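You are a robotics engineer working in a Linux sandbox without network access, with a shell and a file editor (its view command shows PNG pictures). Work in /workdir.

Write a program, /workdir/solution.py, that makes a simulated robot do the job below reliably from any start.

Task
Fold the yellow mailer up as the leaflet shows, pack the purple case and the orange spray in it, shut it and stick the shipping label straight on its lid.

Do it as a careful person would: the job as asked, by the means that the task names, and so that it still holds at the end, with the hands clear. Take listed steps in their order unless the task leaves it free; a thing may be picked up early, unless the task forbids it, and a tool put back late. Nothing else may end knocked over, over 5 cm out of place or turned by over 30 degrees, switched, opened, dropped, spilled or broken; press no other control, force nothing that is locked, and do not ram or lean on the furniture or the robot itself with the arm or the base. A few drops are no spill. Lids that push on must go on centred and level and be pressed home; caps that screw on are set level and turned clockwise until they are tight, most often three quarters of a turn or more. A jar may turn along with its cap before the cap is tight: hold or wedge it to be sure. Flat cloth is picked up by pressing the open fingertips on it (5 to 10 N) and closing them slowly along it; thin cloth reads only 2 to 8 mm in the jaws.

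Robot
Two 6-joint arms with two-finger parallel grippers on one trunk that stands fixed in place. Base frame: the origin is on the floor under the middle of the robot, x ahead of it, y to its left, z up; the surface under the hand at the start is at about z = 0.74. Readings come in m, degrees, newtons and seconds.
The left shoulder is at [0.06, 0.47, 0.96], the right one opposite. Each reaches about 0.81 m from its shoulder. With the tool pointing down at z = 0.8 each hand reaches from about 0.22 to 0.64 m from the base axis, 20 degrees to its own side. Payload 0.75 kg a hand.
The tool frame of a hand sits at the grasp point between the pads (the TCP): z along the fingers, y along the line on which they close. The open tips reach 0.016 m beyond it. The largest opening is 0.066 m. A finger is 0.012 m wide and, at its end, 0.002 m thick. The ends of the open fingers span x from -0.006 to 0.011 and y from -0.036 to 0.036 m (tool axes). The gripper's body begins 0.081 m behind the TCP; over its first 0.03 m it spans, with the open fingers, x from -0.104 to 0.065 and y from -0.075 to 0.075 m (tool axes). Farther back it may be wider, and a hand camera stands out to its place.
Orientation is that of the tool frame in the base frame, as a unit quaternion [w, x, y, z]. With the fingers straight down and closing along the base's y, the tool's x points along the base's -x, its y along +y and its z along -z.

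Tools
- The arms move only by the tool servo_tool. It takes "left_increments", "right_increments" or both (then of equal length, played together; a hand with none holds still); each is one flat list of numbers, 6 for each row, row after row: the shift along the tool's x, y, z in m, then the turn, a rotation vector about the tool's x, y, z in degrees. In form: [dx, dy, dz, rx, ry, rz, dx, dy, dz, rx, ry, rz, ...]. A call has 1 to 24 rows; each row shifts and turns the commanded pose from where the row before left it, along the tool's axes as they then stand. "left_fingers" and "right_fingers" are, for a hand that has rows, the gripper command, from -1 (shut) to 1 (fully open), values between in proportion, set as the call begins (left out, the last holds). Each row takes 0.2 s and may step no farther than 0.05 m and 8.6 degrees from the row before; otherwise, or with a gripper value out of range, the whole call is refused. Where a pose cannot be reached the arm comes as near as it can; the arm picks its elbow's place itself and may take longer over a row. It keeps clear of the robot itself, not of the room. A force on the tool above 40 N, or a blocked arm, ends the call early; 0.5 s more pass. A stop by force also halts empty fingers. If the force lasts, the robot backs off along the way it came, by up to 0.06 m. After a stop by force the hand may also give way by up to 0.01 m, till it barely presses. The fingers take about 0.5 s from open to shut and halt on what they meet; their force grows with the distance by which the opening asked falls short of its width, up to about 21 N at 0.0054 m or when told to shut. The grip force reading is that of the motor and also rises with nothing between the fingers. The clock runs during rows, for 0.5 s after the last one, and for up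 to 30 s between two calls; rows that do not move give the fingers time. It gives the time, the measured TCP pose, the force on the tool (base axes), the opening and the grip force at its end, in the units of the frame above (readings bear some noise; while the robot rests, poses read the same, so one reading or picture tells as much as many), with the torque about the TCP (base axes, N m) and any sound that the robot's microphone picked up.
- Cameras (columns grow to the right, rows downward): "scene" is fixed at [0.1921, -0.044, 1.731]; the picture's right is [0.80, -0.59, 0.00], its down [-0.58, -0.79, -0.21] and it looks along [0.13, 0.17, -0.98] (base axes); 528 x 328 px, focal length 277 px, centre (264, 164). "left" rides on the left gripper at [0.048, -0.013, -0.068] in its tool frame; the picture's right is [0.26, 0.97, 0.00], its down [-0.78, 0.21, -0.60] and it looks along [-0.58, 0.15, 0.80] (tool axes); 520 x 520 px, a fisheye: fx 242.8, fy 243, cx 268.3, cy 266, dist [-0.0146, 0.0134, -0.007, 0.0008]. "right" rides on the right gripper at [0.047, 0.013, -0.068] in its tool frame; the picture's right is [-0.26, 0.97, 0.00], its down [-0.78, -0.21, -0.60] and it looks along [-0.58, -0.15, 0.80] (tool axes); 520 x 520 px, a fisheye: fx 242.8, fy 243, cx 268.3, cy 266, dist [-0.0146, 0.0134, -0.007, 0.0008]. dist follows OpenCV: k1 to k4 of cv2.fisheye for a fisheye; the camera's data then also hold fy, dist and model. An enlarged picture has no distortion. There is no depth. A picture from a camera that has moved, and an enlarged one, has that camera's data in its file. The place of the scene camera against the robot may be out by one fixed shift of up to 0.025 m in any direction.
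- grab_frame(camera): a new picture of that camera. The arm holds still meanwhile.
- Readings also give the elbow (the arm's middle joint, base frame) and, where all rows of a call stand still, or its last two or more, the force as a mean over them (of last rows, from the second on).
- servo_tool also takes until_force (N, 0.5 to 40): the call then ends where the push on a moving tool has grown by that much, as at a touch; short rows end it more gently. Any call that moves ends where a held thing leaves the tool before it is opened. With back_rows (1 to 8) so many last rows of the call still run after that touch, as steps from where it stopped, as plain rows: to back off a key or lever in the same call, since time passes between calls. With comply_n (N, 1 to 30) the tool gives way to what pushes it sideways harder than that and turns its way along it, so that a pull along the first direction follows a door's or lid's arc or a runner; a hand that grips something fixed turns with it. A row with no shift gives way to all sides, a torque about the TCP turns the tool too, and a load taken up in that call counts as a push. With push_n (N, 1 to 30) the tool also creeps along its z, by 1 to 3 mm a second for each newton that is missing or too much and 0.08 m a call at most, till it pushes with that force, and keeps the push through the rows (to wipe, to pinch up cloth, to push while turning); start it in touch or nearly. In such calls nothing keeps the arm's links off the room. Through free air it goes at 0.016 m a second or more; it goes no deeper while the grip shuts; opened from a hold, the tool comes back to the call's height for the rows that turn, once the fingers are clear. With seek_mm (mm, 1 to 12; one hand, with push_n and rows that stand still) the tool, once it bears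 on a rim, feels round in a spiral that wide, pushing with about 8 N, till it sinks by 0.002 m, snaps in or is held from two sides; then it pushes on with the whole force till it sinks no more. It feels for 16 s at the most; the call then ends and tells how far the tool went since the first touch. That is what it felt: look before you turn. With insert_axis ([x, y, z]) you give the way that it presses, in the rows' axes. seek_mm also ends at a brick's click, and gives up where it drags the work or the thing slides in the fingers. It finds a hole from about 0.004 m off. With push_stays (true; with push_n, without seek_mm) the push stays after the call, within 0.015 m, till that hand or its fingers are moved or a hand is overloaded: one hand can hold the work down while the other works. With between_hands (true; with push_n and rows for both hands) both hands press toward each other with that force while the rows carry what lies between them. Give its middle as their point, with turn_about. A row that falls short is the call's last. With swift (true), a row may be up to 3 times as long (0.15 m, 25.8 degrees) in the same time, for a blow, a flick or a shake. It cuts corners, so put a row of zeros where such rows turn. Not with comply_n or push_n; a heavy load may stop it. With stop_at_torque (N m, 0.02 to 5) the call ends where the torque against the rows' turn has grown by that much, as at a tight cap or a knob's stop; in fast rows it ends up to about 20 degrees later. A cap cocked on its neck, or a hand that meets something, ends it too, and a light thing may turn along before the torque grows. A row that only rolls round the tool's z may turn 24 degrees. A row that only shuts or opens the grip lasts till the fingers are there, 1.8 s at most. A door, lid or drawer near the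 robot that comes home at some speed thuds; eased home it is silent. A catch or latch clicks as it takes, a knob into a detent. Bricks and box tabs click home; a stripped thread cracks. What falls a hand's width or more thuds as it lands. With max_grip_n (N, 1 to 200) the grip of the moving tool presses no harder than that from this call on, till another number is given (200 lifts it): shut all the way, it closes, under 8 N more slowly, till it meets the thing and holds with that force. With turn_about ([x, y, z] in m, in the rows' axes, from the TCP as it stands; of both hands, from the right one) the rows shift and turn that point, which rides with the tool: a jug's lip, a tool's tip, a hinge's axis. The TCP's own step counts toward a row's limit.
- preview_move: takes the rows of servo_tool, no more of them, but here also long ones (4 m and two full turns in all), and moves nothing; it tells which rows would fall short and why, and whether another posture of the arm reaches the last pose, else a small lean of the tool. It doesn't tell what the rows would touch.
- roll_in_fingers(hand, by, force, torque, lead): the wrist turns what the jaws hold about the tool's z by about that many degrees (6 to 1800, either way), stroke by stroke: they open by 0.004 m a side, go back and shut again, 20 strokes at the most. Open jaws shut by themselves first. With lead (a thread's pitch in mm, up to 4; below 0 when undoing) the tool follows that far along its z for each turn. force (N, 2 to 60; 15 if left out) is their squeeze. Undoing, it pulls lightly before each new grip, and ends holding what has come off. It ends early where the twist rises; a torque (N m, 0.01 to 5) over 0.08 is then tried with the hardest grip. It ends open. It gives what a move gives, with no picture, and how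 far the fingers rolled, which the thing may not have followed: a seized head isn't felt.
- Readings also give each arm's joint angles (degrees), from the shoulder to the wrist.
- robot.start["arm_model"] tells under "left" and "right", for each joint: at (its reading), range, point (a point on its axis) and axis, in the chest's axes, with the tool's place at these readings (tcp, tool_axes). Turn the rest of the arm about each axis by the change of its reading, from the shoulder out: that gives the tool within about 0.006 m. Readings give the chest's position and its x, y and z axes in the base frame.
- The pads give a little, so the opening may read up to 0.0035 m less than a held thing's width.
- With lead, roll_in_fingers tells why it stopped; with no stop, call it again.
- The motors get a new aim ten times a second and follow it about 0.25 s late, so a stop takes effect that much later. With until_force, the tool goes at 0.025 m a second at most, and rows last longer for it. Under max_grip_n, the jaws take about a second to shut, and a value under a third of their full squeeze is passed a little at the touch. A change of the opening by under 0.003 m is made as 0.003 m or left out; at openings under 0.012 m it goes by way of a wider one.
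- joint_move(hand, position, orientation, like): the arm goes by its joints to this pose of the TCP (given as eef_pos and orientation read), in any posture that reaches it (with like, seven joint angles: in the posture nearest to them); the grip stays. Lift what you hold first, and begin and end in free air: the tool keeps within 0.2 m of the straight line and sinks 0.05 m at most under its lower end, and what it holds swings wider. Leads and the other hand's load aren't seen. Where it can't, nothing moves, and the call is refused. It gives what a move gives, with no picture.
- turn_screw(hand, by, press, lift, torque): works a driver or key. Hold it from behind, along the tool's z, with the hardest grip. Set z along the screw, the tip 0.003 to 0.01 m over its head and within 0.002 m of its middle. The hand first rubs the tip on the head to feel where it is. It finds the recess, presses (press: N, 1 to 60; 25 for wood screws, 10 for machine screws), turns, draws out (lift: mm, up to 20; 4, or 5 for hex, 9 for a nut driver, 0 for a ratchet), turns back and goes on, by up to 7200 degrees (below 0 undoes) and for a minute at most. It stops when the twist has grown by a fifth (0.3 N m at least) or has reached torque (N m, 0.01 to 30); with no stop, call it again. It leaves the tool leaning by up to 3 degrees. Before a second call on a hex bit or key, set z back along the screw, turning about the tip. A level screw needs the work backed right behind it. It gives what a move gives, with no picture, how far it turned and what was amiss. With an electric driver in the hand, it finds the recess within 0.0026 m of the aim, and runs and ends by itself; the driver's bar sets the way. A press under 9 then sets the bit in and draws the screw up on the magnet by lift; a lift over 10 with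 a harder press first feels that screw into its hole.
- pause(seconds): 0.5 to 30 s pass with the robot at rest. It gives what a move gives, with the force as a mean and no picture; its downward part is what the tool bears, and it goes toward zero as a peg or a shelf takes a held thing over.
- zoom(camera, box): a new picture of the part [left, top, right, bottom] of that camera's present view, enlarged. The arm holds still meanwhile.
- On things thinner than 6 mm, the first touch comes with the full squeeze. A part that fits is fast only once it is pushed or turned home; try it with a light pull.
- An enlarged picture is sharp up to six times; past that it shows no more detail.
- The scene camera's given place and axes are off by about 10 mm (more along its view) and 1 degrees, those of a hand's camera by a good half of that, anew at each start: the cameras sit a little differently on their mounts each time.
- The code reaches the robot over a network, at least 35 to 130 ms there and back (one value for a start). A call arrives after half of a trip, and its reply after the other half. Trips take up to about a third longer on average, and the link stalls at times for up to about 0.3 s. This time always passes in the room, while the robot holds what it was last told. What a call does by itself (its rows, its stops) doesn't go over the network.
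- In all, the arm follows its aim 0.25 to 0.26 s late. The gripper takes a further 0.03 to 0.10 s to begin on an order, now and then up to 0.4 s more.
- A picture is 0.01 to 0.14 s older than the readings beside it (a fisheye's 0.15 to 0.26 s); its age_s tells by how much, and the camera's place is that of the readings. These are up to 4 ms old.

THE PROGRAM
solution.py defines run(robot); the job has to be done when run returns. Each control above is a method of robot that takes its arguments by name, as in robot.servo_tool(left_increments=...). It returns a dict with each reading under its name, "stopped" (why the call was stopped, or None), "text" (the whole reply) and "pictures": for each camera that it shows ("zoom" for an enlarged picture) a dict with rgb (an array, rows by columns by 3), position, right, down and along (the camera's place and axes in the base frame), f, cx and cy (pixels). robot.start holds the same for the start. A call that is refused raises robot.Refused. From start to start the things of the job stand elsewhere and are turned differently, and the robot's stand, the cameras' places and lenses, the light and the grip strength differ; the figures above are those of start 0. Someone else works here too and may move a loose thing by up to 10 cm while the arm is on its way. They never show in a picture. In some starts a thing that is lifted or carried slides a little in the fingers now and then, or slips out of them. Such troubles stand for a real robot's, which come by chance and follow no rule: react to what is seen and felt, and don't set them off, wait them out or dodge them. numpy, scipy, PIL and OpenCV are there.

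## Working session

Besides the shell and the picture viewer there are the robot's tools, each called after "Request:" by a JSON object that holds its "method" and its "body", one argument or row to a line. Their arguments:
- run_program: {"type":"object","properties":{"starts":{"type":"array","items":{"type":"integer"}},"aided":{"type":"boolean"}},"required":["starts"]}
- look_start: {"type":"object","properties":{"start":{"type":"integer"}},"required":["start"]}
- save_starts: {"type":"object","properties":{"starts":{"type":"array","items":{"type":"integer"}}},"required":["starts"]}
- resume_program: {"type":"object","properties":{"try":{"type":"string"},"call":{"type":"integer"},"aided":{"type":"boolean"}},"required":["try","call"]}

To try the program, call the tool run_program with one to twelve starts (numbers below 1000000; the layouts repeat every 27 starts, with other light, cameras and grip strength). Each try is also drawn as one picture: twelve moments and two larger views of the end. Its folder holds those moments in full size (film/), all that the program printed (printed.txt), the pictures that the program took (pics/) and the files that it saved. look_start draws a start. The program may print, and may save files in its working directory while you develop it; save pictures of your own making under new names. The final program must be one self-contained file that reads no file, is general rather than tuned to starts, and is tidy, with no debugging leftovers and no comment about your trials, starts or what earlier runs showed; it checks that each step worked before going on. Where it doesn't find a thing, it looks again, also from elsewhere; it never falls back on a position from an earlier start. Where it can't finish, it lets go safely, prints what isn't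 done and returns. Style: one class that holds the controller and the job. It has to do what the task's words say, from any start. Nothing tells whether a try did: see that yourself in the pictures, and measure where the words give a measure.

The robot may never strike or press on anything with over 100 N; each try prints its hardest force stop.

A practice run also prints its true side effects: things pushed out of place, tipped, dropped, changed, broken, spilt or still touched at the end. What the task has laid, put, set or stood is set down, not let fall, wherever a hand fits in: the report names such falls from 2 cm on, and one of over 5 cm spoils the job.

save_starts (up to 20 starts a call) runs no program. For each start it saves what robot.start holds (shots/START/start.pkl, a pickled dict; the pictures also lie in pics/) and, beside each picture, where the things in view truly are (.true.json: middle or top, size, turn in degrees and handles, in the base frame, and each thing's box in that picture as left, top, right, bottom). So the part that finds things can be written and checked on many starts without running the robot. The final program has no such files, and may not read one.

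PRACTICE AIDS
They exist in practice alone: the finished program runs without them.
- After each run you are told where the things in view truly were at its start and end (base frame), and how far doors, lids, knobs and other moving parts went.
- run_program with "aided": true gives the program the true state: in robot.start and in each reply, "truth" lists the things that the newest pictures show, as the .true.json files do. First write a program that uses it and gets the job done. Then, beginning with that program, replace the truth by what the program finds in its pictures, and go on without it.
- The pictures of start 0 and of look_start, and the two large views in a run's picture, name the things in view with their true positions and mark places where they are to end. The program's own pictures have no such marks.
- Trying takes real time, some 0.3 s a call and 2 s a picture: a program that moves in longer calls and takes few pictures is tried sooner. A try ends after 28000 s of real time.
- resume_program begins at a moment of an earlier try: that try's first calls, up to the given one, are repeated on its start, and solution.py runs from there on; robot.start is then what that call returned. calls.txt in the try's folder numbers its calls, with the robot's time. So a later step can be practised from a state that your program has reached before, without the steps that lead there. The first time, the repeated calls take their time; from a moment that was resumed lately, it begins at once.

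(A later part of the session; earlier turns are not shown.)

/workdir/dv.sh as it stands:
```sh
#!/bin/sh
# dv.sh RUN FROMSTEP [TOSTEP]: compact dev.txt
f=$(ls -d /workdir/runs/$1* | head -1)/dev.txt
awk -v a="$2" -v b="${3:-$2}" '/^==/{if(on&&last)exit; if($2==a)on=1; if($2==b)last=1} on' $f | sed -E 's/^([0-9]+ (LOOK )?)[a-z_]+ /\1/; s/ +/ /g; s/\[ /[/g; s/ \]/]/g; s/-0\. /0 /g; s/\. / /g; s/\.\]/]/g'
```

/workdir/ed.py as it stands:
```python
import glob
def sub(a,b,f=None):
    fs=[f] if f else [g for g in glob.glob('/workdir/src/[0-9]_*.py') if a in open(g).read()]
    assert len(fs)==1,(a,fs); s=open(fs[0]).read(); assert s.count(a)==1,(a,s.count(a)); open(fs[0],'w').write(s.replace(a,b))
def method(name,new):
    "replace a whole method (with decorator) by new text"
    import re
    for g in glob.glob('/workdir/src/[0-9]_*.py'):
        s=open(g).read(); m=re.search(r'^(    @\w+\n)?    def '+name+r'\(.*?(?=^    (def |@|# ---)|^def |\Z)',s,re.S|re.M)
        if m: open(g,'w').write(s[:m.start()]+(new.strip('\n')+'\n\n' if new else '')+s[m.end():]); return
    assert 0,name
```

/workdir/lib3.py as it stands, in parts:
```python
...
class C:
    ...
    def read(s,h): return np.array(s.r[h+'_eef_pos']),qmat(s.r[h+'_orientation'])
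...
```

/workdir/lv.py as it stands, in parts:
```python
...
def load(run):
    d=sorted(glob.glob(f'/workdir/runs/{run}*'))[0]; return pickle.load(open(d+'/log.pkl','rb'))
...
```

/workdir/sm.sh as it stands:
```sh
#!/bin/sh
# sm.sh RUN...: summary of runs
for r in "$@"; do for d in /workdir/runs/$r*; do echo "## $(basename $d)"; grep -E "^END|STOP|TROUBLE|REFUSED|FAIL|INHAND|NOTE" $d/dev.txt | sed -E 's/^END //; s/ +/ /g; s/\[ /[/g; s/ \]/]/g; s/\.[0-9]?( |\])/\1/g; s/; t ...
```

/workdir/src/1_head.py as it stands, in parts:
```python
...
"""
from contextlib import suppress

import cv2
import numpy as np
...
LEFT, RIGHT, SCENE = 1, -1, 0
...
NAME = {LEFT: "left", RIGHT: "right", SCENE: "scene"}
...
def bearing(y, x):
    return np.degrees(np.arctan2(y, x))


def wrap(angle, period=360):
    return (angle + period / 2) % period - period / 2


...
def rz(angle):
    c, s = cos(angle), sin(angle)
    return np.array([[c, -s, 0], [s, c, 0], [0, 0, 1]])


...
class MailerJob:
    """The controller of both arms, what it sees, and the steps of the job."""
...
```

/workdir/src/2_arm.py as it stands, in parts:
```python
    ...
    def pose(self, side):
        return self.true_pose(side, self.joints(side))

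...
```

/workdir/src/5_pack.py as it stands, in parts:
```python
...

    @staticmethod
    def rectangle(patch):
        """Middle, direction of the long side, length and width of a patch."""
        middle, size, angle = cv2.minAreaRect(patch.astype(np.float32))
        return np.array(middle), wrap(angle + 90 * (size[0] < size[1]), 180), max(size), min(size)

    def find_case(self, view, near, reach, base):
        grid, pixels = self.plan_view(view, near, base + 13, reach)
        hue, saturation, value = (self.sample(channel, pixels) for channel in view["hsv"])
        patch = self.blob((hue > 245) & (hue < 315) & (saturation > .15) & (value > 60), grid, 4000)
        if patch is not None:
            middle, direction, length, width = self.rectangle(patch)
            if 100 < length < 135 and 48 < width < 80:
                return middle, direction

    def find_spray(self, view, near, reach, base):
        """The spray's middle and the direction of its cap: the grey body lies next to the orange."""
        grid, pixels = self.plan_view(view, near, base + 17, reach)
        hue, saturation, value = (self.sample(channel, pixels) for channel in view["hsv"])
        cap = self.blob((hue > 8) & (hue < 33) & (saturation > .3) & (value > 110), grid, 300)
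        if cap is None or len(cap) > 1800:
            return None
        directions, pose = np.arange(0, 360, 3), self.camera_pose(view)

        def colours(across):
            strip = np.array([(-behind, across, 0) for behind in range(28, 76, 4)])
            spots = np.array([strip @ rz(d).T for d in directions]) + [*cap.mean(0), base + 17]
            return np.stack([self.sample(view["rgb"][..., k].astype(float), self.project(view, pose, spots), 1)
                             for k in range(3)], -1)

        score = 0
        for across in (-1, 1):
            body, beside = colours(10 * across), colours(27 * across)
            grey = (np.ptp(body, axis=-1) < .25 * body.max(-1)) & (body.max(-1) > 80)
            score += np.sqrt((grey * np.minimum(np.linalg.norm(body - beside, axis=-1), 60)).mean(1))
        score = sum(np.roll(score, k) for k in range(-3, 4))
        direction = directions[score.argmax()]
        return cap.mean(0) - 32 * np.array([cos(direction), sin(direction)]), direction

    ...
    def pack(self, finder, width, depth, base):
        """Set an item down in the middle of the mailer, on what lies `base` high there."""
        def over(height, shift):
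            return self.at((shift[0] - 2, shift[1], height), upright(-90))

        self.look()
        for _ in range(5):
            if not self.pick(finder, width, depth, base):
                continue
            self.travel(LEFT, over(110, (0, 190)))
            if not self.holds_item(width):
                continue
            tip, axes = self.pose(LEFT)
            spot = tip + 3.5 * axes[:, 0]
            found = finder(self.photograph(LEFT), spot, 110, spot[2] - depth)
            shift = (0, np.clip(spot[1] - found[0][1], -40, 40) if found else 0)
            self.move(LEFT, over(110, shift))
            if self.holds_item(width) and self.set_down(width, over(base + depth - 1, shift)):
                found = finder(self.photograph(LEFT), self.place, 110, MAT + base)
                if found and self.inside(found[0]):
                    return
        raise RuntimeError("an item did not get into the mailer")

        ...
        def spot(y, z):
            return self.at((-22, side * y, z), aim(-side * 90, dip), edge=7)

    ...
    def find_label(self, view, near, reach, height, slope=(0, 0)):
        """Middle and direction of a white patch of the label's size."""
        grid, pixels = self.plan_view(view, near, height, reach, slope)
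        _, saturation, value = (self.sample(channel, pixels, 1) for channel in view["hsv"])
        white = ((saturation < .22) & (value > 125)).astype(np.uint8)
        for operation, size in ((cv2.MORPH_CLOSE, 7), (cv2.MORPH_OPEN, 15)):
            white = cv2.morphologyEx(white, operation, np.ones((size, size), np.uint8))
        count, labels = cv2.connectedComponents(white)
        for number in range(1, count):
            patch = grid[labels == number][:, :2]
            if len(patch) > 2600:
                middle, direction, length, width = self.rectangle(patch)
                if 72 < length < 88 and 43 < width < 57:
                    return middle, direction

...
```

Request:
{"method": "run_program", "body": {
  "starts": [21,49,51,34,59,77],
  "aided": true
}}

```text
start 21: the program ran to its end; ended at 996 s after 526 calls; force stops 0; side effects: none; picture: runs/082_start21/film.png
truly, at the start (base frame, m): yellow mailer middle [0.25, 0.176, 0.749], turned -90.0 degrees; purple case middle [0.341, 0.502, 0.759], turned -169.0 degrees; yellow mailer inside top [0.254, 0.176, 0.751], turned -90.0 degrees; orange spray middle [0.489, 0.449, 0.765], turned -96.0 degrees; shipping label middle [0.36, -0.136, 0.823], turned -90.0 degrees; yellow mailer right wall top middle [0.25, 0.021, 0.749], turned to -0.0 degrees (shut 90.0, open 0.0); yellow mailer right outer wall middle [0.25, 0.056, 0.749], turned to 0.0 degrees (shut 90.0, open 0.0); yellow mailer right back ear middle [0.339, 0.065, 0.749], turned to 0.0 degrees (shut 90.0, open 0.0); yellow mailer right inner wall middle [0.25, -0.013, 0.749], turned to -0.0 degrees (shut 90.0, open 0.0); yellow mailer right front ear middle [0.161, 0.065, 0.749], turned to -0.0 degrees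 (shut 90.0, open 0.0); yellow mailer right lid wing middle [0.43, 0.076, 0.749], turned to 0.0 degrees (shut 90.0, open 0.0); yellow mailer back wall middle [0.341, 0.176, 0.749], turned to -0.0 degrees (shut 90.0, open 0.0); packing board middle [0.342, 0.176, 0.744], turned -90.0 degrees; label feeder middle [0.403, -0.136, 0.785], turned -90.0 degrees; yellow mailer front wall middle [0.16, 0.176, 0.749], turned to 0.0 degrees (shut 90.0, open 0.0); yellow mailer lid middle [0.429, 0.176, 0.749], turned to 0.0 degrees (shut 90.0, open 0.0)
truly, at the end (base frame, m): yellow mailer middle [0.39, 0.102, 0.749], turned -95.0 degrees; yellow mailer inside top [0.394, 0.101, 0.751], turned -95.0 degrees; shipping label middle [0.387, 0.081, 0.812], turned -94.0 degrees; yellow mailer right wall top middle [0.382, 0.017, 0.813], turned to 81.3 degrees (shut 90.0, open 0.0); yellow mailer left wall top middle [0.398, 0.187, 0.812], turned to 91.1 degrees (shut 90.0, open 0.0); yellow mailer right outer wall middle [0.382, 0.014, 0.781], turned to 89.6 degrees (shut 90.0, open 0.0); yellow mailer right lid wing middle [0.384, 0.026, 0.787], turned to 93.5 degrees (shut 90.0, open 0.0); yellow mailer right inner wall middle [0.383, 0.021, 0.783], turned to 98.0 degrees (shut 90.0, open 0.0); yellow mailer left outer wall middle [0.399, 0.19, 0.781], turned to 89.6 degrees (shut 90.0, open 0.0); yellow mailer left lid wing middle [0.398, 0.177, 0.787], turned to 93.6 degrees (shut 90.0, open 0.0); yellow mailer left inner wall middle [0.398, 0.183, 0.781], turned to 88.2 degrees (shut 90.0, open 0.0); label feeder middle [0.404, -0.136, 0.785], turned -90.0 degrees; yellow mailer lid middle [0.391, 0.102, 0.81], turned to 91.5 degrees (shut 90.0, open 0.0); yellow mailer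 front wall middle [0.331, 0.107, 0.781], turned to 89.5 degrees (shut 90.0, open 0.0); yellow mailer tuck flap middle [0.334, 0.107, 0.78], turned to 88.1 degrees (shut 90.0, open 0.0); packing board middle [0.343, 0.176, 0.744], turned -90.0 degrees
truly, parts that move: yellow mailer right wall top turns from 90 (shut) to 0 (open) degrees: -0 at the start, -0 to 99.7 on the way, 81.3 at the end; yellow mailer right outer wall turns from 90 (shut) to 0 (open) degrees: 0 at the start, -0.1 to 90.4 on the way, 89.6 at the end; yellow mailer right back ear turns from 90 (shut) to 0 (open) degrees: 0 at the start, -27.8 to 139.6 on the way, 89.5 at the end; yellow mailer right inner wall turns from 90 (shut) to 0 (open) degrees: -0 at the start, -0 to 109.8 on the way, 98 at the end; yellow mailer right front ear turns from 90 (shut) to 0 (open) degrees: -0 at the start, -72.8 to 143.7 on the way, 89.5 at the end; yellow mailer right lid wing turns from 90 (shut) to 0 (open) degrees: 0 at the start, -1.5 to 159.4 on the way, 93.5 at the end; yellow mailer back wall turns from 90 (shut) to 0 (open) degrees: -0 at the start, -0 to 147.6 on the way, 90.8 at the end; yellow mailer front wall turns from 90 (shut) to 0 (open) degrees: 0 at the start, 0 to 160.9 on the way, 89.5 at the end
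The mailer is folded, packed, shut and labelled.

start 49: the program ran to its end; ended at 990 s after 518 calls; force stops 0; side effects: none; picture: runs/082_start49/film.png
truly, at the start (base frame, m): yellow mailer middle [0.297, 0.087, 0.749], turned -90.0 degrees; purple case middle [0.444, 0.285, 0.759], turned 88.0 degrees; yellow mailer inside top [0.301, 0.087, 0.751], turned -90.0 degrees; orange spray middle [0.519, 0.436, 0.765], turned 104.0 degrees; shipping label middle [0.406, -0.226, 0.823], turned -90.0 degrees; yellow mailer right outer wall middle [0.296, -0.033, 0.749], turned to 0.0 degrees (shut 90.0, open 0.0); yellow mailer right wall top middle [0.296, -0.068, 0.749], turned to -0.0 degrees (shut 90.0, open 0.0); yellow mailer right inner wall middle [0.296, -0.103, 0.749], turned to -0.0 degrees (shut 90.0, open 0.0); yellow mailer right front ear middle [0.207, -0.024, 0.749], turned to -0.0 degrees (shut 90.0, open 0.0); yellow mailer right back ear middle [0.386, -0.025, 0.749], turned to 0.0 degrees (shut 90.0, open 0.0); yellow mailer front wall middle [0.207, 0.087, 0.749], turned to 0.0 degrees (shut 90.0, open 0.0); yellow mailer back wall middle [0.387, 0.086, 0.749], turned to -0.0 degrees (shut 90.0, open 0.0); packing board middle [0.389, 0.086, 0.744], turned -90.0 degrees; yellow mailer left inner wall middle [0.297, 0.276, 0.749], turned to -0.0 degrees (shut 90.0, open 0.0); yellow mailer left back ear middle [0.386, 0.198, 0.749], turned to 0.0 degrees (shut 90.0, open 0.0); yellow mailer left wall top middle [0.297, 0.241, 0.749], turned to -0.0 degrees (shut 90.0, open 0.0)
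truly, at the end (base frame, m): yellow mailer inside top [0.402, 0.084, 0.751], turned -89.0 degrees; shipping label middle [0.397, 0.06, 0.812], turned -87.0 degrees; yellow mailer right wall top middle [0.4, -0.001, 0.813], turned to 82.2 degrees (shut 90.0, open 0.0); yellow mailer left wall top middle [0.396, 0.169, 0.812], turned to 94.0 degrees (shut 90.0, open 0.0); yellow mailer right outer wall middle [0.4, -0.005, 0.781], turned to 89.6 degrees (shut 90.0, open 0.0); yellow mailer right lid wing middle [0.4, 0.009, 0.787], turned to 94.9 degrees (shut 90.0, open 0.0); yellow mailer right inner wall middle [0.4, 0.003, 0.782], turned to 97.1 degrees (shut 90.0, open 0.0); yellow mailer left outer wall middle [0.396, 0.172, 0.781], turned to 89.6 degrees (shut 90.0, open 0.0); yellow mailer left lid wing middle [0.397, 0.159, 0.787], turned to 94.5 degrees (shut 90.0, open 0.0); yellow mailer left inner wall middle [0.396, 0.165, 0.781], turned to 85.3 degrees (shut 90.0, open 0.0); yellow mailer lid middle [0.399, 0.084, 0.81], turned to 91.5 degrees (shut 90.0, open 0.0); yellow mailer front wall middle [0.339, 0.083, 0.781], turned to 89.6 degrees (shut 90.0, open 0.0); yellow mailer tuck flap middle [0.342, 0.083, 0.78], turned to 88.1 degrees (shut 90.0, open 0.0); label feeder middle [0.45, -0.226, 0.785], turned -90.0 degrees; yellow mailer back wall middle [0.456, 0.085, 0.781], turned to 90.8 degrees (shut 90.0, open 0.0); packing board middle [0.39, 0.086, 0.744], turned -90.0 degrees
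truly, parts that move: yellow mailer right outer wall turns from 90 (shut) to 0 (open) degrees: 0 at the start, -0.1 to 90.5 on the way, 89.6 at the end; yellow mailer right wall top turns from 90 (shut) to 0 (open) degrees: -0 at the start, -0 to 99.5 on the way, 82.2 at the end; yellow mailer right inner wall turns from 90 (shut) to 0 (open) degrees: -0 at the start, -0 to 106.6 on the way, 97.1 at the end; yellow mailer right front ear turns from 90 (shut) to 0 (open) degrees: -0 at the start, -69 to 137 on the way, 89.5 at the end; yellow mailer right back ear turns from 90 (shut) to 0 (open) degrees: 0 at the start, -23.8 to 157.5 on the way, 89.5 at the end; yellow mailer front wall turns from 90 (shut) to 0 (open) degrees: 0 at the start, 0 to 159.8 on the way, 89.6 at the end; yellow mailer back wall turns from 90 (shut) to 0 (open) degrees: -0 at the start, -0 to 146.3 on the way, 90.8 at the end; yellow mailer left inner wall turns from 90 (shut) to 0 (open) degrees: -0 at the start, -0 to 110.9 on the way, 85.3 at the end
The mailer is folded, packed, shut and labelled.

start 51: the program ran to its end; ended at 975 s after 510 calls; force stops 0; side effects: none; picture: runs/082_start51/film.png
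truly, at the start (base frame, m): yellow mailer middle [0.25, 0.126, 0.749], turned -90.0 degrees; purple case middle [0.359, 0.489, 0.759], turned 33.0 degrees; yellow mailer inside top [0.254, 0.126, 0.751], turned -90.0 degrees; orange spray middle [0.489, 0.398, 0.765], turned -96.0 degrees; shipping label middle [0.36, -0.186, 0.823], turned -90.0 degrees; yellow mailer right outer wall middle [0.25, 0.006, 0.749], turned to 0.0 degrees (shut 90.0, open 0.0); yellow mailer right back ear middle [0.339, 0.015, 0.749], turned to 0.0 degrees (shut 90.0, open 0.0); yellow mailer right wall top middle [0.25, -0.029, 0.749], turned to -0.0 degrees (shut 90.0, open 0.0); yellow mailer right inner wall middle [0.25, -0.063, 0.749], turned to -0.0 degrees (shut 90.0, open 0.0); yellow mailer back wall middle [0.341, 0.126, 0.749], turned to -0.0 degrees (shut 90.0, open 0.0); packing board middle [0.342, 0.126, 0.744], turned -90.0 degrees; yellow mailer right front ear middle [0.161, 0.015, 0.749], turned to -0.0 degrees (shut 90.0, open 0.0); yellow mailer right lid wing middle [0.43, 0.026, 0.749], turned to 0.0 degrees (shut 90.0, open 0.0); yellow mailer front wall middle [0.16, 0.126, 0.749], turned to 0.0 degrees (shut 90.0, open 0.0); yellow mailer lid middle [0.429, 0.126, 0.749], turned to 0.0 degrees (shut 90.0, open 0.0); label feeder middle [0.403, -0.186, 0.785], turned -90.0 degrees
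truly, at the end (base frame, m): yellow mailer middle [0.396, 0.086, 0.749], turned -89.0 degrees; yellow mailer inside top [0.4, 0.086, 0.751], turned -89.0 degrees; shipping label middle [0.397, 0.063, 0.812], turned -87.0 degrees; yellow mailer right wall top middle [0.397, 0.001, 0.813], turned to 81.1 degrees (shut 90.0, open 0.0); yellow mailer left wall top middle [0.395, 0.171, 0.813], turned to 89.0 degrees (shut 90.0, open 0.0); yellow mailer right outer wall middle [0.397, -0.003, 0.781], turned to 89.6 degrees (shut 90.0, open 0.0); yellow mailer right lid wing middle [0.398, 0.009, 0.787], turned to 91.2 degrees (shut 90.0, open 0.0); yellow mailer right inner wall middle [0.397, 0.005, 0.783], turned to 98.2 degrees (shut 90.0, open 0.0); yellow mailer left outer wall middle [0.395, 0.174, 0.781], turned to 89.6 degrees (shut 90.0, open 0.0); yellow mailer left lid wing middle [0.396, 0.161, 0.787], turned to 94.2 degrees (shut 90.0, open 0.0); yellow mailer left inner wall middle [0.395, 0.167, 0.782], turned to 90.4 degrees (shut 90.0, open 0.0); yellow mailer left front ear middle [0.362, 0.171, 0.78], turned to 89.5 degrees (shut 90.0, open 0.0); label feeder middle [0.404, -0.186, 0.785], turned -90.0 degrees; yellow mailer lid middle [0.397, 0.086, 0.81], turned to 91.5 degrees (shut 90.0, open 0.0); yellow mailer front wall middle [0.337, 0.085, 0.781], turned to 89.4 degrees (shut 90.0, open 0.0); yellow mailer tuck flap middle [0.34, 0.085, 0.78], turned to 88.1 degrees (shut 90.0, open 0.0)
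truly, parts that move: yellow mailer right outer wall turns from 90 (shut) to 0 (open) degrees: 0 at the start, -0.1 to 90.5 on the way, 89.6 at the end; yellow mailer right back ear turns from 90 (shut) to 0 (open) degrees: 0 at the start, -27.8 to 141.3 on the way, 89.5 at the end; yellow mailer right wall top turns from 90 (shut) to 0 (open) degrees: -0 at the start, -0 to 99.7 on the way, 81.1 at the end; yellow mailer right inner wall turns from 90 (shut) to 0 (open) degrees: -0 at the start, -0 to 107.9 on the way, 98.2 at the end; yellow mailer back wall turns from 90 (shut) to 0 (open) degrees: -0 at the start, -0 to 147.7 on the way, 90.8 at the end; yellow mailer right front ear turns from 90 (shut) to 0 (open) degrees: -0 at the start, -70.4 to 141.3 on the way, 89.5 at the end; yellow mailer right lid wing turns from 90 (shut) to 0 (open) degrees: 0 at the start, -3.9 to 159.7 on the way, 91.2 at the end; yellow mailer front wall turns from 90 (shut) to 0 (open) degrees: 0 at the start, 0 to 160.2 on the way, 89.4 at the end
The mailer is folded, packed, shut and labelled.

start 34: the program ran to its end; ended at 952 s after 501 calls; force stops 0; side effects: none; picture: runs/082_start34/film.png
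truly, at the start (base frame, m): yellow mailer middle [0.3, 0.076, 0.749], turned -90.0 degrees; purple case middle [0.36, 0.369, 0.759], turned 19.0 degrees; yellow mailer inside top [0.304, 0.076, 0.751], turned -90.0 degrees; orange spray middle [0.539, 0.349, 0.765], turned -96.0 degrees; shipping label middle [0.41, -0.236, 0.823], turned -90.0 degrees; yellow mailer right outer wall middle [0.3, -0.044, 0.749], turned to 0.0 degrees (shut 90.0, open 0.0); yellow mailer right wall top middle [0.3, -0.079, 0.749], turned to -0.0 degrees (shut 90.0, open 0.0); yellow mailer right front ear middle [0.211, -0.035, 0.749], turned to -0.0 degrees (shut 90.0, open 0.0); yellow mailer right inner wall middle [0.3, -0.113, 0.749], turned to -0.0 degrees (shut 90.0, open 0.0); yellow mailer right back ear middle [0.389, -0.035, 0.749], turned to 0.0 degrees (shut 90.0, open 0.0); yellow mailer front wall middle [0.21, 0.076, 0.749], turned to 0.0 degrees (shut 90.0, open 0.0); yellow mailer back wall middle [0.391, 0.076, 0.749], turned to -0.0 degrees (shut 90.0, open 0.0); packing board middle [0.392, 0.076, 0.744], turned -90.0 degrees; yellow mailer right lid wing middle [0.48, -0.024, 0.749], turned to 0.0 degrees (shut 90.0, open 0.0); yellow mailer lid middle [0.479, 0.076, 0.749], turned to 0.0 degrees (shut 90.0, open 0.0); yellow mailer left outer wall middle [0.3, 0.196, 0.749], turned to 0.0 degrees (shut 90.0, open 0.0)
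truly, at the end (base frame, m): yellow mailer inside top [0.394, 0.091, 0.751], turned -88.0 degrees; shipping label middle [0.392, 0.067, 0.812], turned -84.0 degrees; yellow mailer right wall top middle [0.392, 0.005, 0.813], turned to 86.0 degrees (shut 90.0, open 0.0); yellow mailer left wall top middle [0.387, 0.176, 0.813], turned to 87.7 degrees (shut 90.0, open 0.0); yellow mailer right outer wall middle [0.392, 0.002, 0.781], turned to 89.6 degrees (shut 90.0, open 0.0); yellow mailer right lid wing middle [0.393, 0.016, 0.787], turned to 94.7 degrees (shut 90.0, open 0.0); yellow mailer right inner wall middle [0.392, 0.009, 0.782], turned to 93.3 degrees (shut 90.0, open 0.0); yellow mailer left outer wall middle [0.387, 0.179, 0.781], turned to 89.6 degrees (shut 90.0, open 0.0); yellow mailer left lid wing middle [0.389, 0.166, 0.787], turned to 95.1 degrees (shut 90.0, open 0.0); yellow mailer left inner wall middle [0.388, 0.172, 0.782], turned to 91.6 degrees (shut 90.0, open 0.0); yellow mailer lid middle [0.39, 0.091, 0.81], turned to 91.5 degrees (shut 90.0, open 0.0); yellow mailer front wall middle [0.331, 0.089, 0.781], turned to 89.5 degrees (shut 90.0, open 0.0); yellow mailer tuck flap middle [0.334, 0.089, 0.78], turned to 88.1 degrees (shut 90.0, open 0.0); label feeder middle [0.454, -0.236, 0.785], turned -90.0 degrees; packing board middle [0.393, 0.076, 0.744], turned -90.0 degrees; yellow mailer back wall middle [0.448, 0.092, 0.781], turned to 90.8 degrees (shut 90.0, open 0.0)
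truly, parts that move: yellow mailer right outer wall turns from 90 (shut) to 0 (open) degrees: 0 at the start, -0.1 to 90.5 on the way, 89.6 at the end; yellow mailer right wall top turns from 90 (shut) to 0 (open) degrees: -0 at the start, -0 to 99.6 on the way, 86 at the end; yellow mailer right front ear turns from 90 (shut) to 0 (open) degrees: -0 at the start, -66.9 to 140.9 on the way, 89.5 at the end; yellow mailer right inner wall turns from 90 (shut) to 0 (open) degrees: -0 at the start, -0 to 107.8 on the way, 93.3 at the end; yellow mailer right back ear turns from 90 (shut) to 0 (open) degrees: 0 at the start, -26.9 to 147.8 on the way, 89.5 at the end; yellow mailer front wall turns from 90 (shut) to 0 (open) degrees: 0 at the start, 0 to 159.1 on the way, 89.5 at the end; yellow mailer back wall turns from 90 (shut) to 0 (open) degrees: -0 at the start, -0 to 147.4 on the way, 90.8 at the end; yellow mailer right lid wing turns from 90 (shut) to 0 (open) degrees: 0 at the start, -3.1 to 159.3 on the way, 94.7 at the end
The mailer is folded, packed, shut and labelled.

start 59: the program ran to its end; ended at 967 s after 501 calls; force stops 0; side effects: none; picture: runs/082_start59/film.png
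truly, at the start (base frame, m): yellow mailer middle [0.3, 0.126, 0.749], turned -90.0 degrees; purple case middle [0.414, 0.505, 0.759], turned 116.0 degrees; yellow mailer inside top [0.304, 0.126, 0.751], turned -90.0 degrees; orange spray middle [0.539, 0.398, 0.765], turned -96.0 degrees; shipping label middle [0.41, -0.186, 0.823], turned -90.0 degrees; yellow mailer right outer wall middle [0.3, 0.006, 0.749], turned to 0.0 degrees (shut 90.0, open 0.0); yellow mailer right wall top middle [0.3, -0.029, 0.749], turned to -0.0 degrees (shut 90.0, open 0.0); yellow mailer right front ear middle [0.211, 0.015, 0.749], turned to -0.0 degrees (shut 90.0, open 0.0); yellow mailer right inner wall middle [0.3, -0.063, 0.749], turned to -0.0 degrees (shut 90.0, open 0.0); yellow mailer right back ear middle [0.389, 0.015, 0.749], turned to 0.0 degrees (shut 90.0, open 0.0); yellow mailer front wall middle [0.21, 0.126, 0.749], turned to 0.0 degrees (shut 90.0, open 0.0); yellow mailer back wall middle [0.391, 0.126, 0.749], turned to -0.0 degrees (shut 90.0, open 0.0); packing board middle [0.392, 0.126, 0.744], turned -90.0 degrees; yellow mailer right lid wing middle [0.48, 0.026, 0.749], turned to 0.0 degrees (shut 90.0, open 0.0); yellow mailer left inner wall middle [0.3, 0.315, 0.749], turned to -0.0 degrees (shut 90.0, open 0.0); yellow mailer lid middle [0.479, 0.126, 0.749], turned to 0.0 degrees (shut 90.0, open 0.0)
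truly, at the end (base frame, m): yellow mailer inside top [0.39, 0.063, 0.751], turned -83.0 degrees; shipping label middle [0.39, 0.04, 0.812], turned -79.0 degrees; yellow mailer right wall top middle [0.396, -0.022, 0.813], turned to 80.8 degrees (shut 90.0, open 0.0); yellow mailer left wall top middle [0.376, 0.147, 0.813], turned to 88.5 degrees (shut 90.0, open 0.0); yellow mailer right lid wing middle [0.396, -0.014, 0.787], turned to 89.1 degrees (shut 90.0, open 0.0); yellow mailer right outer wall middle [0.396, -0.025, 0.781], turned to 89.6 degrees (shut 90.0, open 0.0); yellow mailer left outer wall middle [0.376, 0.151, 0.781], turned to 89.6 degrees (shut 90.0, open 0.0); yellow mailer right inner wall middle [0.396, -0.018, 0.783], turned to 98.5 degrees (shut 90.0, open 0.0); yellow mailer left lid wing middle [0.378, 0.138, 0.787], turned to 93.3 degrees (shut 90.0, open 0.0); yellow mailer left inner wall middle [0.377, 0.143, 0.782], turned to 90.9 degrees (shut 90.0, open 0.0); label feeder middle [0.454, -0.186, 0.785], turned -90.0 degrees; yellow mailer lid middle [0.387, 0.063, 0.81], turned to 91.5 degrees (shut 90.0, open 0.0); yellow mailer front wall middle [0.327, 0.056, 0.781], turned to 89.5 degrees (shut 90.0, open 0.0); yellow mailer tuck flap middle [0.33, 0.056, 0.78], turned to 88.1 degrees (shut 90.0, open 0.0); packing board middle [0.393, 0.126, 0.744], turned -90.0 degrees; yellow mailer back wall middle [0.444, 0.069, 0.781], turned to 90.8 degrees (shut 90.0, open 0.0)
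truly, parts that move: yellow mailer right outer wall turns from 90 (shut) to 0 (open) degrees: 0 at the start, -0.1 to 90.4 on the way, 89.6 at the end; yellow mailer right wall top turns from 90 (shut) to 0 (open) degrees: -0 at the start, -0 to 99.7 on the way, 80.8 at the end; yellow mailer right front ear turns from 90 (shut) to 0 (open) degrees: -0 at the start, -62.2 to 141.6 on the way, 89.5 at the end; yellow mailer right inner wall turns from 90 (shut) to 0 (open) degrees: -0 at the start, -0 to 109.6 on the way, 98.5 at the end; yellow mailer right back ear turns from 90 (shut) to 0 (open) degrees: 0 at the start, -25 to 140.7 on the way, 89.5 at the end; yellow mailer front wall turns from 90 (shut) to 0 (open) degrees: 0 at the start, 0 to 157.6 on the way, 89.5 at the end; yellow mailer back wall turns from 90 (shut) to 0 (open) degrees: -0 at the start, -0 to 146.8 on the way, 90.8 at the end; yellow mailer right lid wing turns from 90 (shut) to 0 (open) degrees: 0 at the start, -1.5 to 157.8 on the way, 89.1 at the end
The mailer is folded, packed, shut and labelled.

start 77: the program ran to its end; ended at 987 s after 514 calls; force stops 0; side effects: none; picture: runs/082_start77/film.png
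truly, at the start (base frame, m): yellow mailer middle [0.249, 0.081, 0.749], turned -90.0 degrees; purple case middle [0.438, 0.457, 0.759], turned 78.0 degrees; yellow mailer inside top [0.253, 0.081, 0.751], turned -90.0 degrees; orange spray middle [0.489, 0.353, 0.765], turned -96.0 degrees; shipping label middle [0.359, -0.232, 0.823], turned -90.0 degrees; yellow mailer right back ear middle [0.338, -0.031, 0.749], turned to 0.0 degrees (shut 90.0, open 0.0); yellow mailer right lid wing middle [0.429, -0.02, 0.749], turned to 0.0 degrees (shut 90.0, open 0.0); yellow mailer right outer wall middle [0.249, -0.039, 0.749], turned to 0.0 degrees (shut 90.0, open 0.0); yellow mailer right wall top middle [0.249, -0.074, 0.749], turned to -0.0 degrees (shut 90.0, open 0.0); yellow mailer back wall middle [0.34, 0.08, 0.749], turned to -0.0 degrees (shut 90.0, open 0.0); packing board middle [0.341, 0.08, 0.744], turned -90.0 degrees; yellow mailer right inner wall middle [0.249, -0.109, 0.749], turned to -0.0 degrees (shut 90.0, open 0.0); yellow mailer lid middle [0.429, 0.08, 0.749], turned to 0.0 degrees (shut 90.0, open 0.0); label feeder middle [0.402, -0.232, 0.785], turned -90.0 degrees; yellow mailer right front ear middle [0.16, -0.031, 0.749], turned to -0.0 degrees (shut 90.0, open 0.0); yellow mailer tuck flap middle [0.514, 0.08, 0.749], turned to 0.0 degrees (shut 90.0, open 0.0)
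truly, at the end (base frame, m): yellow mailer middle [0.393, 0.089, 0.749], turned -88.0 degrees; yellow mailer inside top [0.397, 0.089, 0.751], turned -88.0 degrees; shipping label middle [0.395, 0.066, 0.812], turned -83.0 degrees; yellow mailer right wall top middle [0.395, 0.004, 0.813], turned to 82.0 degrees (shut 90.0, open 0.0); yellow mailer left wall top middle [0.39, 0.174, 0.813], turned to 88.1 degrees (shut 90.0, open 0.0); yellow mailer right outer wall middle [0.395, 0.0, 0.781], turned to 89.6 degrees (shut 90.0, open 0.0); yellow mailer right lid wing middle [0.396, 0.014, 0.787], turned to 96.2 degrees (shut 90.0, open 0.0); yellow mailer right inner wall middle [0.395, 0.007, 0.782], turned to 97.3 degrees (shut 90.0, open 0.0); yellow mailer left outer wall middle [0.39, 0.177, 0.781], turned to 89.6 degrees (shut 90.0, open 0.0); yellow mailer left lid wing middle [0.391, 0.165, 0.787], turned to 92.7 degrees (shut 90.0, open 0.0); yellow mailer left inner wall middle [0.39, 0.17, 0.782], turned to 91.3 degrees (shut 90.0, open 0.0); yellow mailer lid middle [0.393, 0.089, 0.81], turned to 91.5 degrees (shut 90.0, open 0.0); yellow mailer front wall middle [0.333, 0.087, 0.781], turned to 89.6 degrees (shut 90.0, open 0.0); label feeder middle [0.403, -0.232, 0.785], turned -90.0 degrees; yellow mailer tuck flap middle [0.336, 0.087, 0.78], turned to 88.1 degrees (shut 90.0, open 0.0); packing board middle [0.342, 0.08, 0.744], turned -90.0 degrees
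truly, parts that move: yellow mailer right back ear turns from 90 (shut) to 0 (open) degrees: 0 at the start, -23.4 to 147.9 on the way, 89.5 at the end; yellow mailer right lid wing turns from 90 (shut) to 0 (open) degrees: 0 at the start, -1.5 to 161.8 on the way, 96.2 at the end; yellow mailer right outer wall turns from 90 (shut) to 0 (open) degrees: 0 at the start, -0.1 to 90.5 on the way, 89.6 at the end; yellow mailer right wall top turns from 90 (shut) to 0 (open) degrees: -0 at the start, -0 to 99.6 on the way, 82 at the end; yellow mailer back wall turns from 90 (shut) to 0 (open) degrees: -0 at the start, -0 to 146.2 on the way, 90.8 at the end; yellow mailer right inner wall turns from 90 (shut) to 0 (open) degrees: -0 at the start, -0 to 110.7 on the way, 97.3 at the end; yellow mailer lid turns from 90 (shut) to 0 (open) degrees: 0 at the start, -54.7 to 91.5 on the way, 91.5 at the end; yellow mailer right front ear turns from 90 (shut) to 0 (open) degrees: -0 at the start, -69 to 143.4 on the way, 89.5 at the end
The mailer is folded, packed, shut and labelled.
```

```bash
cd /workdir; python3 - <<'E'
import pickle,numpy as np,glob,re
for r in sorted(glob.glob('runs/082_*'))+['runs/081_start8','runs/081_start30','runs/080_start13']:
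    L=pickle.load(open(f'{r}/log.pkl','rb')); o=[]; my=None; n0=None; last=None
    for e in L:
        T={t['name']:t for t in e['r'].get('truth',[])}
        if 'yellow mailer' in T: my=T['yellow mailer']['yaw']+90
        if e['stage']=='stick_label':
            n0=n0 or e['n']
            if 'shipping label' in T:
                v=(T['shipping label']['yaw']+90,my)
                if v!=last: o.append(f"{e['n']-n0}:{v[0]:.0f}/{v[1]:.0f}"); last=v
    d=open(f'{r}/dev.txt').read()
    print(r[5:],*o,'|',*re.findall(r'INHAND.*float64\((-?\d+\.\d)',d),'|',*[m for m in re.findall(r'LABEL \(array\(\[.*?\]?, dtype=float32\), (?:np.float64\()?(-?\d+\.\d)',d)])
E
sh dv.sh 082_start77 stick_label | sed -E 's/ F\[[^]]*\]//g; s/array|dtype=float32//g' | cut -c1-130 | head -28; sh sm.sh 082_start59 | cut -c760-
```

```text
082_start21 0:0/-5 6:1/-5 7:-5/-5 11:-6/-5 12:-5/-5 14:-4/-5 | -1.3 |
082_start34 0:0/1 6:1/1 7:2/1 11:4/1 14:5/1 16:6/1 26:6/2 | 1.0 |
082_start49 0:0/1 7:1/1 11:3/1 12:2/1 14:3/1 15:2/1 16:3/1 | 0.8 |
082_start51 0:0/1 6:1/1 11:3/1 14:4/1 15:3/1 | 0.5 |
082_start59 0:0/7 6:1/7 7:7/7 11:10/7 12:9/7 14:11/7 | 2.2 |
082_start77 0:0/2 6:1/2 7:3/2 11:6/2 14:7/2 15:6/2 16:7/2 | 2.2 |
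081_start8 0:0/0 6:2/0 12:3/0 15:2/0 | 0.0 |
081_start30 0:0/2 6:2/2 7:3/2 11:5/2 12:6/2 15:4/2 | 1.6 |
080_start13 0:0/0 6:1/0 7:2/0 11:3/0 14:4/0 15:3/0 16:4/0 | 0.5 |
== stick_label from call 478
479 r[-85 -332 199] e[0 0 -1]f op63.7 M[0.4 -0.8 0.2]
480 LABEL (([363.5, -229.5]), 0.0) (([360., -232., 823]), 0.0, 0)
481 r[-76 -354 157] e[1 0 0]f op29.7 M[0.4 -0.8 0.2]
482 r[-81 -370 85] e[3 0 1]f op29.7 M[0.4 -0.8 0.2]
483 r[-68 -329 75] e[0 -1 0]f op29.7 M[0.4 -0.8 0.2]
484 r[-68 -329 75] e[1 -1 0] op0.3 M[0.4 -0.8 0.2]
485 r[-48 -330 146] e[0 -1 1] op0.3 M[0.4 -0.8 0.2]
486 r[-29 -30 114] e[-2 -1 -1]f op0.3 M[0.4 -0.8 0.2]
487 l[33 -43 201] e[1 -1 1]f op66.0 M[0.4 -0.8 0.2]
488 LABEL (([390.2, 72.4]), 0.0) (([389., 70., 857]), 3.0, 16)
488 INHAND (([-28., -10., 0]), np.float64(2.2092043343257046))
489 l[10 106 172] e[0 -1 0]f op30.0 M[0.4 -0.8 0.2]
490 r[-26 -31 95] e[-1 0 -1]f op0.3 M[0.4 -0.8 0.2]
491 r[-24 -32 74] e[1 -1 0]f op0.3 M[0.4 -0.8 0.2]
492 l[15 -19 80] e[0 0 0]f op30.0 M[0.4 -0.8 0.2]
493 l[16 -21 69] e[1 -2 7] op30.0 M[0.4 -0.8 0.2]
494 r[-22 -31 75] e[2 0 1] op9.6 M[0.4 -0.8 0.2]
495 r[-34 -67 89] e[1 0 0] op10.2 M[0.4 -0.8 0.2]
496 r[-58 -148 200] e[0 0 0] op10.2 M[0.4 -0.8 0.2]
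497 l[14 -20 84] e[0 -1 0] op30.0 M[0.4 -0.8 0.2]
498 l[22 -7 76] e[0 0 0] op22.1 M[0.4 -0.8 0.2]
499 l[21 -7 76] e[-1 0 0] op22.1 M[0.4 -0.8 0.2]
500 l[20 -23 77] e[-2 0 0] op22.1 M[0.4 -0.8 0.2]
501 l[21 -24 77] e[-1 -1 0] op22.1 M[0.4 -1.8 0.2]
502 l[22 -39 77] e[0 1 0] op22.1 M[0.4 -1.8 0.2]
503 l[22 -41 77] e[0 0 1] op22.1 M[0.4 -1.8 0.2]
504 l[-19 -40 78] e[3 0 2] op22.1 M[0.4 -1.8 0.2]

87 0] tuck=55;fold_left_wing 411 t794 [396 87 -1] Lw=95;431 STOP stopped in row 1 (right hand): the held thing left the tool;fold_right_wing 443 t859 [385 64 6] Rw=89 Li=91 Lt=88;454 STOP stopped in row 3 (right hand): the held thing left the tool;shut_lid 465 t902 [386 63 7] lid=91 tuck=88;475 INHAND (array([-30.9, -10 , 0]), np.float64(2.2094979021266568));stick_label 501 t967 [386 63 7];
```

```bash
cd /workdir && for s in 21 49 51 34 59 77; do grep -h "ITEM" runs/082_start$s/dev.txt | tail -8 | sed -E 's/ +/ /g; s/\. / /g; s/\.\]/]/g; s/ITEM //; s/\.0//g' | awk '{print}' | sed -n '3,4p;7,8p' | tr '\n' ';'; echo; done; grep -h "LOOK close_right" runs/082*/dev.txt | sed -E 's/ +/ /g' | grep Ro=
```

```text
364 case [390 275] -90 true [390 279 863] 270 0;371 case [386 91] -90 true [387 92 762] 269 0;386 spray [388 270] 270 true [381 277 864] -88 0;393 spray [384 95] 270 true [379 95 790] -88 0;
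353 case [397 274] -90 true [388 278 865] 90 0;360 case [394 83] 89 true [387 86 762] 89 0;375 spray [396 272] 93 true [394 275 867] 91 1;382 spray [391 83] 84 true [394 85 790] 90 0;
349 case [390 275] -90 true [391 278 863] 90 0;356 case [386 90] -90 true [387 91 762] 90 0;371 spray [387 270] 273 true [380 277 864] -86 0;378 spray [384 94] 273 true [379 95 790] -87 0;
340 case [389 278] -90 true [383 285 864] 91 1;347 case [386 93] -90 true [381 96 762] 91 0;362 spray [384 274] 270 true [369 281 865] -86 0;369 spray [385 94] 273 true [373 97 790] -86 0;
336 case [389 276] -90 true [393 278 863] 91 0;343 case [385 89] -90 true [389 89 762] 90 0;358 spray [385 270] 270 true [382 276 864] -87 0;365 spray [383 95] 273 true [381 94 790] -87 0;
353 case [385 282] -90 true [384 282 861] 90 2;360 case [382 95] -89 true [380 94 762] 91 0;375 spray [381 274] 270 true [371 280 865] -88 0;382 spray [380 101] 273 true [371 100 790] -88 0;
306 LOOK close_right_side 0.82 0.6s [388.4 160.3 -1.3] err [ 0. 0.2 -0.4] Lt=90/81 Li=90/99 Rfe=84/90 Rbe=85/90 Ro=88/89 Rt=-1/7 Ri=0/6
294 LOOK close_right_side 0.83 0.3s [387.2 91.3 -0.9] err [ 0.1 -1.4 0.4] Lt=90/80 Li=90/100 Rfe=85/89 Rbe=85/89 Ro=87/87 Rt=5/7 Ri=4/6
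307 LOOK close_right_side 0.76 4.1s [389.5 89.1 -0.2] err [-0.5 -0.6 0.3] Lt=90/80 Li=90/100 Rfe=74/89 Ro=88/89 Rt=4/7 Ri=4/6
303 LOOK close_right_side 0.80 4.0s [389.6 109.4 -0.8] err [-0.1 -0.5 0.3] Lt=90/80 Li=90/100 Rfe=84/90 Ro=89/90 Rt=4/7 Ri=2/6
292 LOOK close_right_side 0.81 0.5s [389.5 89.2 -0.6] err [ 0. -1.3 0.3] Lt=90/80 Li=90/100 Rfe=84/89 Ro=88/88 Rt=6/7 Ri=5/6
306 LOOK close_right_side 0.83 0.5s [387.2 91.9 -0.5] err [-0.3 1.3 0.2] Lt=90/81 Li=90/99 Rbe=85/89 Ro=87/88 Rt=3/7 Ri=3/6
```

```bash
cd /workdir && python3 - <<'E'
from ed import *
method('rectangle','''
    @staticmethod
    def rectangle(mask, grid):
        """Middle, direction of the long side, length and width of a patch, by lines through its sides."""
        contour = max(cv2.findContours(mask.astype(np.uint8), cv2.RETR_EXTERNAL, cv2.CHAIN_APPROX_NONE)[0], key=len)
        rim = grid[contour[:, 0, 1], contour[:, 0, 0], :2]
        middle, size, angle = cv2.minAreaRect(rim.astype(np.float32))
        direction, half = wrap(angle + 90 * (size[0] < size[1]), 180), np.sort(size)[::-1] / 2
        for _ in range(3):
            local, rise, spread = (rim - middle) @ rz(direction)[:2, :2], 0, 1
            for axis, sign in product((0, 1), (1, -1)):
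                across, lengthwise = local[:, axis], local[:, 1 - axis]
                near = (sign * across > half[axis] - 5) & (abs(lengthwise) < half[1 - axis] - 7)
                if near.sum() > 10:
                    near &= abs(across - np.median(across[near])) < 2
                    centred = lengthwise[near] - lengthwise[near].mean()
                    rise, spread = rise + (2 * axis - 1) * centred @ across[near], spread + centred @ centred
            direction += bearing(rise, spread)
        return np.array(middle), direction, *(2 * half)
''')
method('blob','''
    @staticmethod
    def blob(mask):
        """The largest solid patch of a mask."""
        mask = cv2.morphologyEx(mask.astype(np.uint8), cv2.MORPH_OPEN, np.ones((5, 5), np.uint8))
        count, labels, stats, _ = cv2.connectedComponentsWithStats(mask)
        return labels == 1 + (stats[1:, cv2.CC_STAT_AREA].argmax() if count > 1 else 0)
''')
sub('''(value > 60), grid, 4000)
        if patch is not None:
            middle, direction, length, width = self.rectangle(patch)''','''(value > 60))
        if patch.sum() > 4000:
            middle, direction, length, width = self.rectangle(patch, grid)''')
sub('''        cap = self.blob((hue > 8) & (hue < 33) & (saturation > .3) & (value > 110), grid, 300)
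        if cap is None or len(cap) > 1800:''','''        cap = grid[self.blob((hue > 8) & (hue < 33) & (saturation > .3) & (value > 110))][:, :2]
        if not 300 < len(cap) < 1800:''')
sub('''            patch = grid[labels == number][:, :2]
            if len(patch) > 2600:
                middle, direction, length, width = self.rectangle(patch)''','''            if (labels == number).sum() > 2600:
                middle, direction, length, width = self.rectangle(labels == number, grid)''')
sub("from contextlib import suppress\n","from contextlib import suppress\nfrom itertools import product\n")
sub('''            shift = (0, np.clip(spot[1] - found[0][1], -40, 40) if found else 0)
''','''            slid = spot[1] - found[0][1] if found else 0
            shift = 0, np.clip(slid, -40, 40) * (abs(slid) > 10)
''')
E
cat > lab.py <<'E'
import pickle,glob,sys,numpy as np
exec(''.join(open(f).read() for f in sorted(glob.glob('/workdir/src/[0-9]_*.py'))))
def load(e):
    j=MailerJob.__new__(MailerJob); j.belief=e['belief']; v=dict(e['view']); rgb=cv2.GaussianBlur(v['rgb'].astype(np.float32),(0,0),.8); v['hsv']=cv2.split(cv2.cvtColor(rgb,cv2.COLOR_RGB2HSV)); return j,v
if __name__=='__main__':
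  for r in sorted(glob.glob('runs/08[0-9]_*')):
    L=pickle.load(open(f'{r}/log.pkl','rb')); o=[]
    for e in L:
        if e['stage']=='stick_label' and 'view' in e and e['view']['camera']:
            t={t['name']:t for t in e['r'].get('truth',[])}.get('shipping label'); j,v=load(e)
            if not t: continue
            c=np.array(t['centre'])*1e3; sl=(0,0); h=c[2]
            if t['tilt']>8:
                j.reading=e['r']; tip,ax=j.pose(RIGHT); c=tip+3.5*ax[:,0]; h=c[2]; sl=-ax[:2,1]/ax[2,1]
            f=j.find_label(v,c,100,h,sl); o.append(f"{NAME[v['camera']][0]} {f[1]:.1f}/{t['yaw']+90:.0f}" if f else '-')
    if o: print(r[5:],*o,sep='  ')
E
python3 lab.py; sh dv.sh 082_start59 fold_right_wing | cut -c1-120
```

```text
== fold_right_wing from call 411
412 l[-21 144 146] e[1 -1 1]f F[2 -1 5] op56.0 M[0.4 1 -0.4]
413 l[-22 80 86] e[0 0 1]f F[-8 5 5] op56.0 M[0.4 1 -0.4]
414 l[-15 80 71] e[7 -6 19] F[-2 1 26] op55.7 M[0.4 1 -0.4] Lt=89 Li=91
415 r[108 -155 161] e[0 1 0]f F[-16 -6 2] op40.3 M[0.4 1 -0.4]
416 r[89 -81 121] e[0 0 -1]f F[-15 -11 3] op40.3 M[0.4 1 -0.4]
417 r[89 -81 121] e[0 1 -1] F[-15 -10 2] op6.5 M[0.4 1 -0.4]
418 r[86 -77 126] e[2 -2 1] F[-11 -26 1] op5.4 M[-0.6 1 -0.4] Rw=97 lid=-25
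420 r[87 -80 125] e[1 -1 1] F[-12 -12 -2] op5.3 M[-0.6 1 -0.4] Rw=57 lid=-28
421 r[87 -79 125] e[1 0 2] F[-2 -3 1] op24.2 M[-0.6 1 -0.4]
422 r[63 -109 202] e[1 2 2] F[12 13 0] op24.2 M[-0.6 1 -0.4] F=90
423 r[47 -148 152] e[0 1 1]f F[2 2 4] op44.3 M[-0.6 1 -0.4]
426 LOOK 0.93 0.5s [390 89.1 -1] err [0.5 -0.4 -0.2] lid=-28 Rw=52/56 Rt=89/81
427 r[82 -106 131] e[-1 0 -1]f F[-14 -10 4] op44.3 M[-0.5 0.4 0.2]
428 r[81 -63 134] e[1 -1 0] F[-14 -12 5] op44.4 M[-0.5 0.4 0.2] tilt1 Rw=107 lid=-30
429 r[82 -62 134] e[2 0 0] F[-10 -8 4] op36.6 M[-0.5 0.4 0.2] tilt1 Rw=111
430 r[79 -20 132] e[-1 2 -2] F[-12 -6 4] op34.6 M[0.5 0.4 1.2] Rw=141 lid=-27
431 STOP stopped in row 1 (right hand): the held thing left the tool; the commanded pose is now the measured one
434 r[79 -20 132] e[-1 2 -2] F[-14 -9 4] op22.2 M[-10.5 -22.6 7.2] lid=-29 Rw=156
436 r[80 -22 132] e[0 0 -2] F[6 5 -2] op66.0 M[-10.5 -22.6 7.2] Rw=89
437 r[67 -23 142] e[1 -1 0] F[17 12 -6] op66.0 M[-10.5 -22.6 7.2]
438 r[66 -169 142] e[0 -1 1] F[13 7 -6] op66.0 M[-10.5 -22.6 7.2]
439 r[2 -197 193] e[2 0 2]f F[12 9 0] op66.0 M[-10.5 -22.6 7.2]
440 l[-23 185 153] e[-1 0 -2] F[2 -2 -6] op56.0 M[-10.5 -22.6 7.2] Ri=98
443 LOOK 0.94 0.5s [379.3 65.3 5.6] err [-0.2 -1.1 -0.5] lid=-29 tuck=53 Rw=90/89 Rt=89/81 Ri=91/98
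END fold_right_wing 443 t859 [385 64 6] Rw=89 Li=91 Lt=88Traceback (most recent call last):
  File "/workdir/lab.py", line 14, in <module>
    j.reading=e['r']; tip,ax=j.pose(RIGHT); c=tip+3.5*ax[:,0]; h=c[2]; sl=-ax[:2,1]/ax[2,1]
                             ~~~~~~^^^^^^^
  File "<string>", line 245, in pose
  File "<string>", line 214, in joints
KeyError: 'right_orientation'
```

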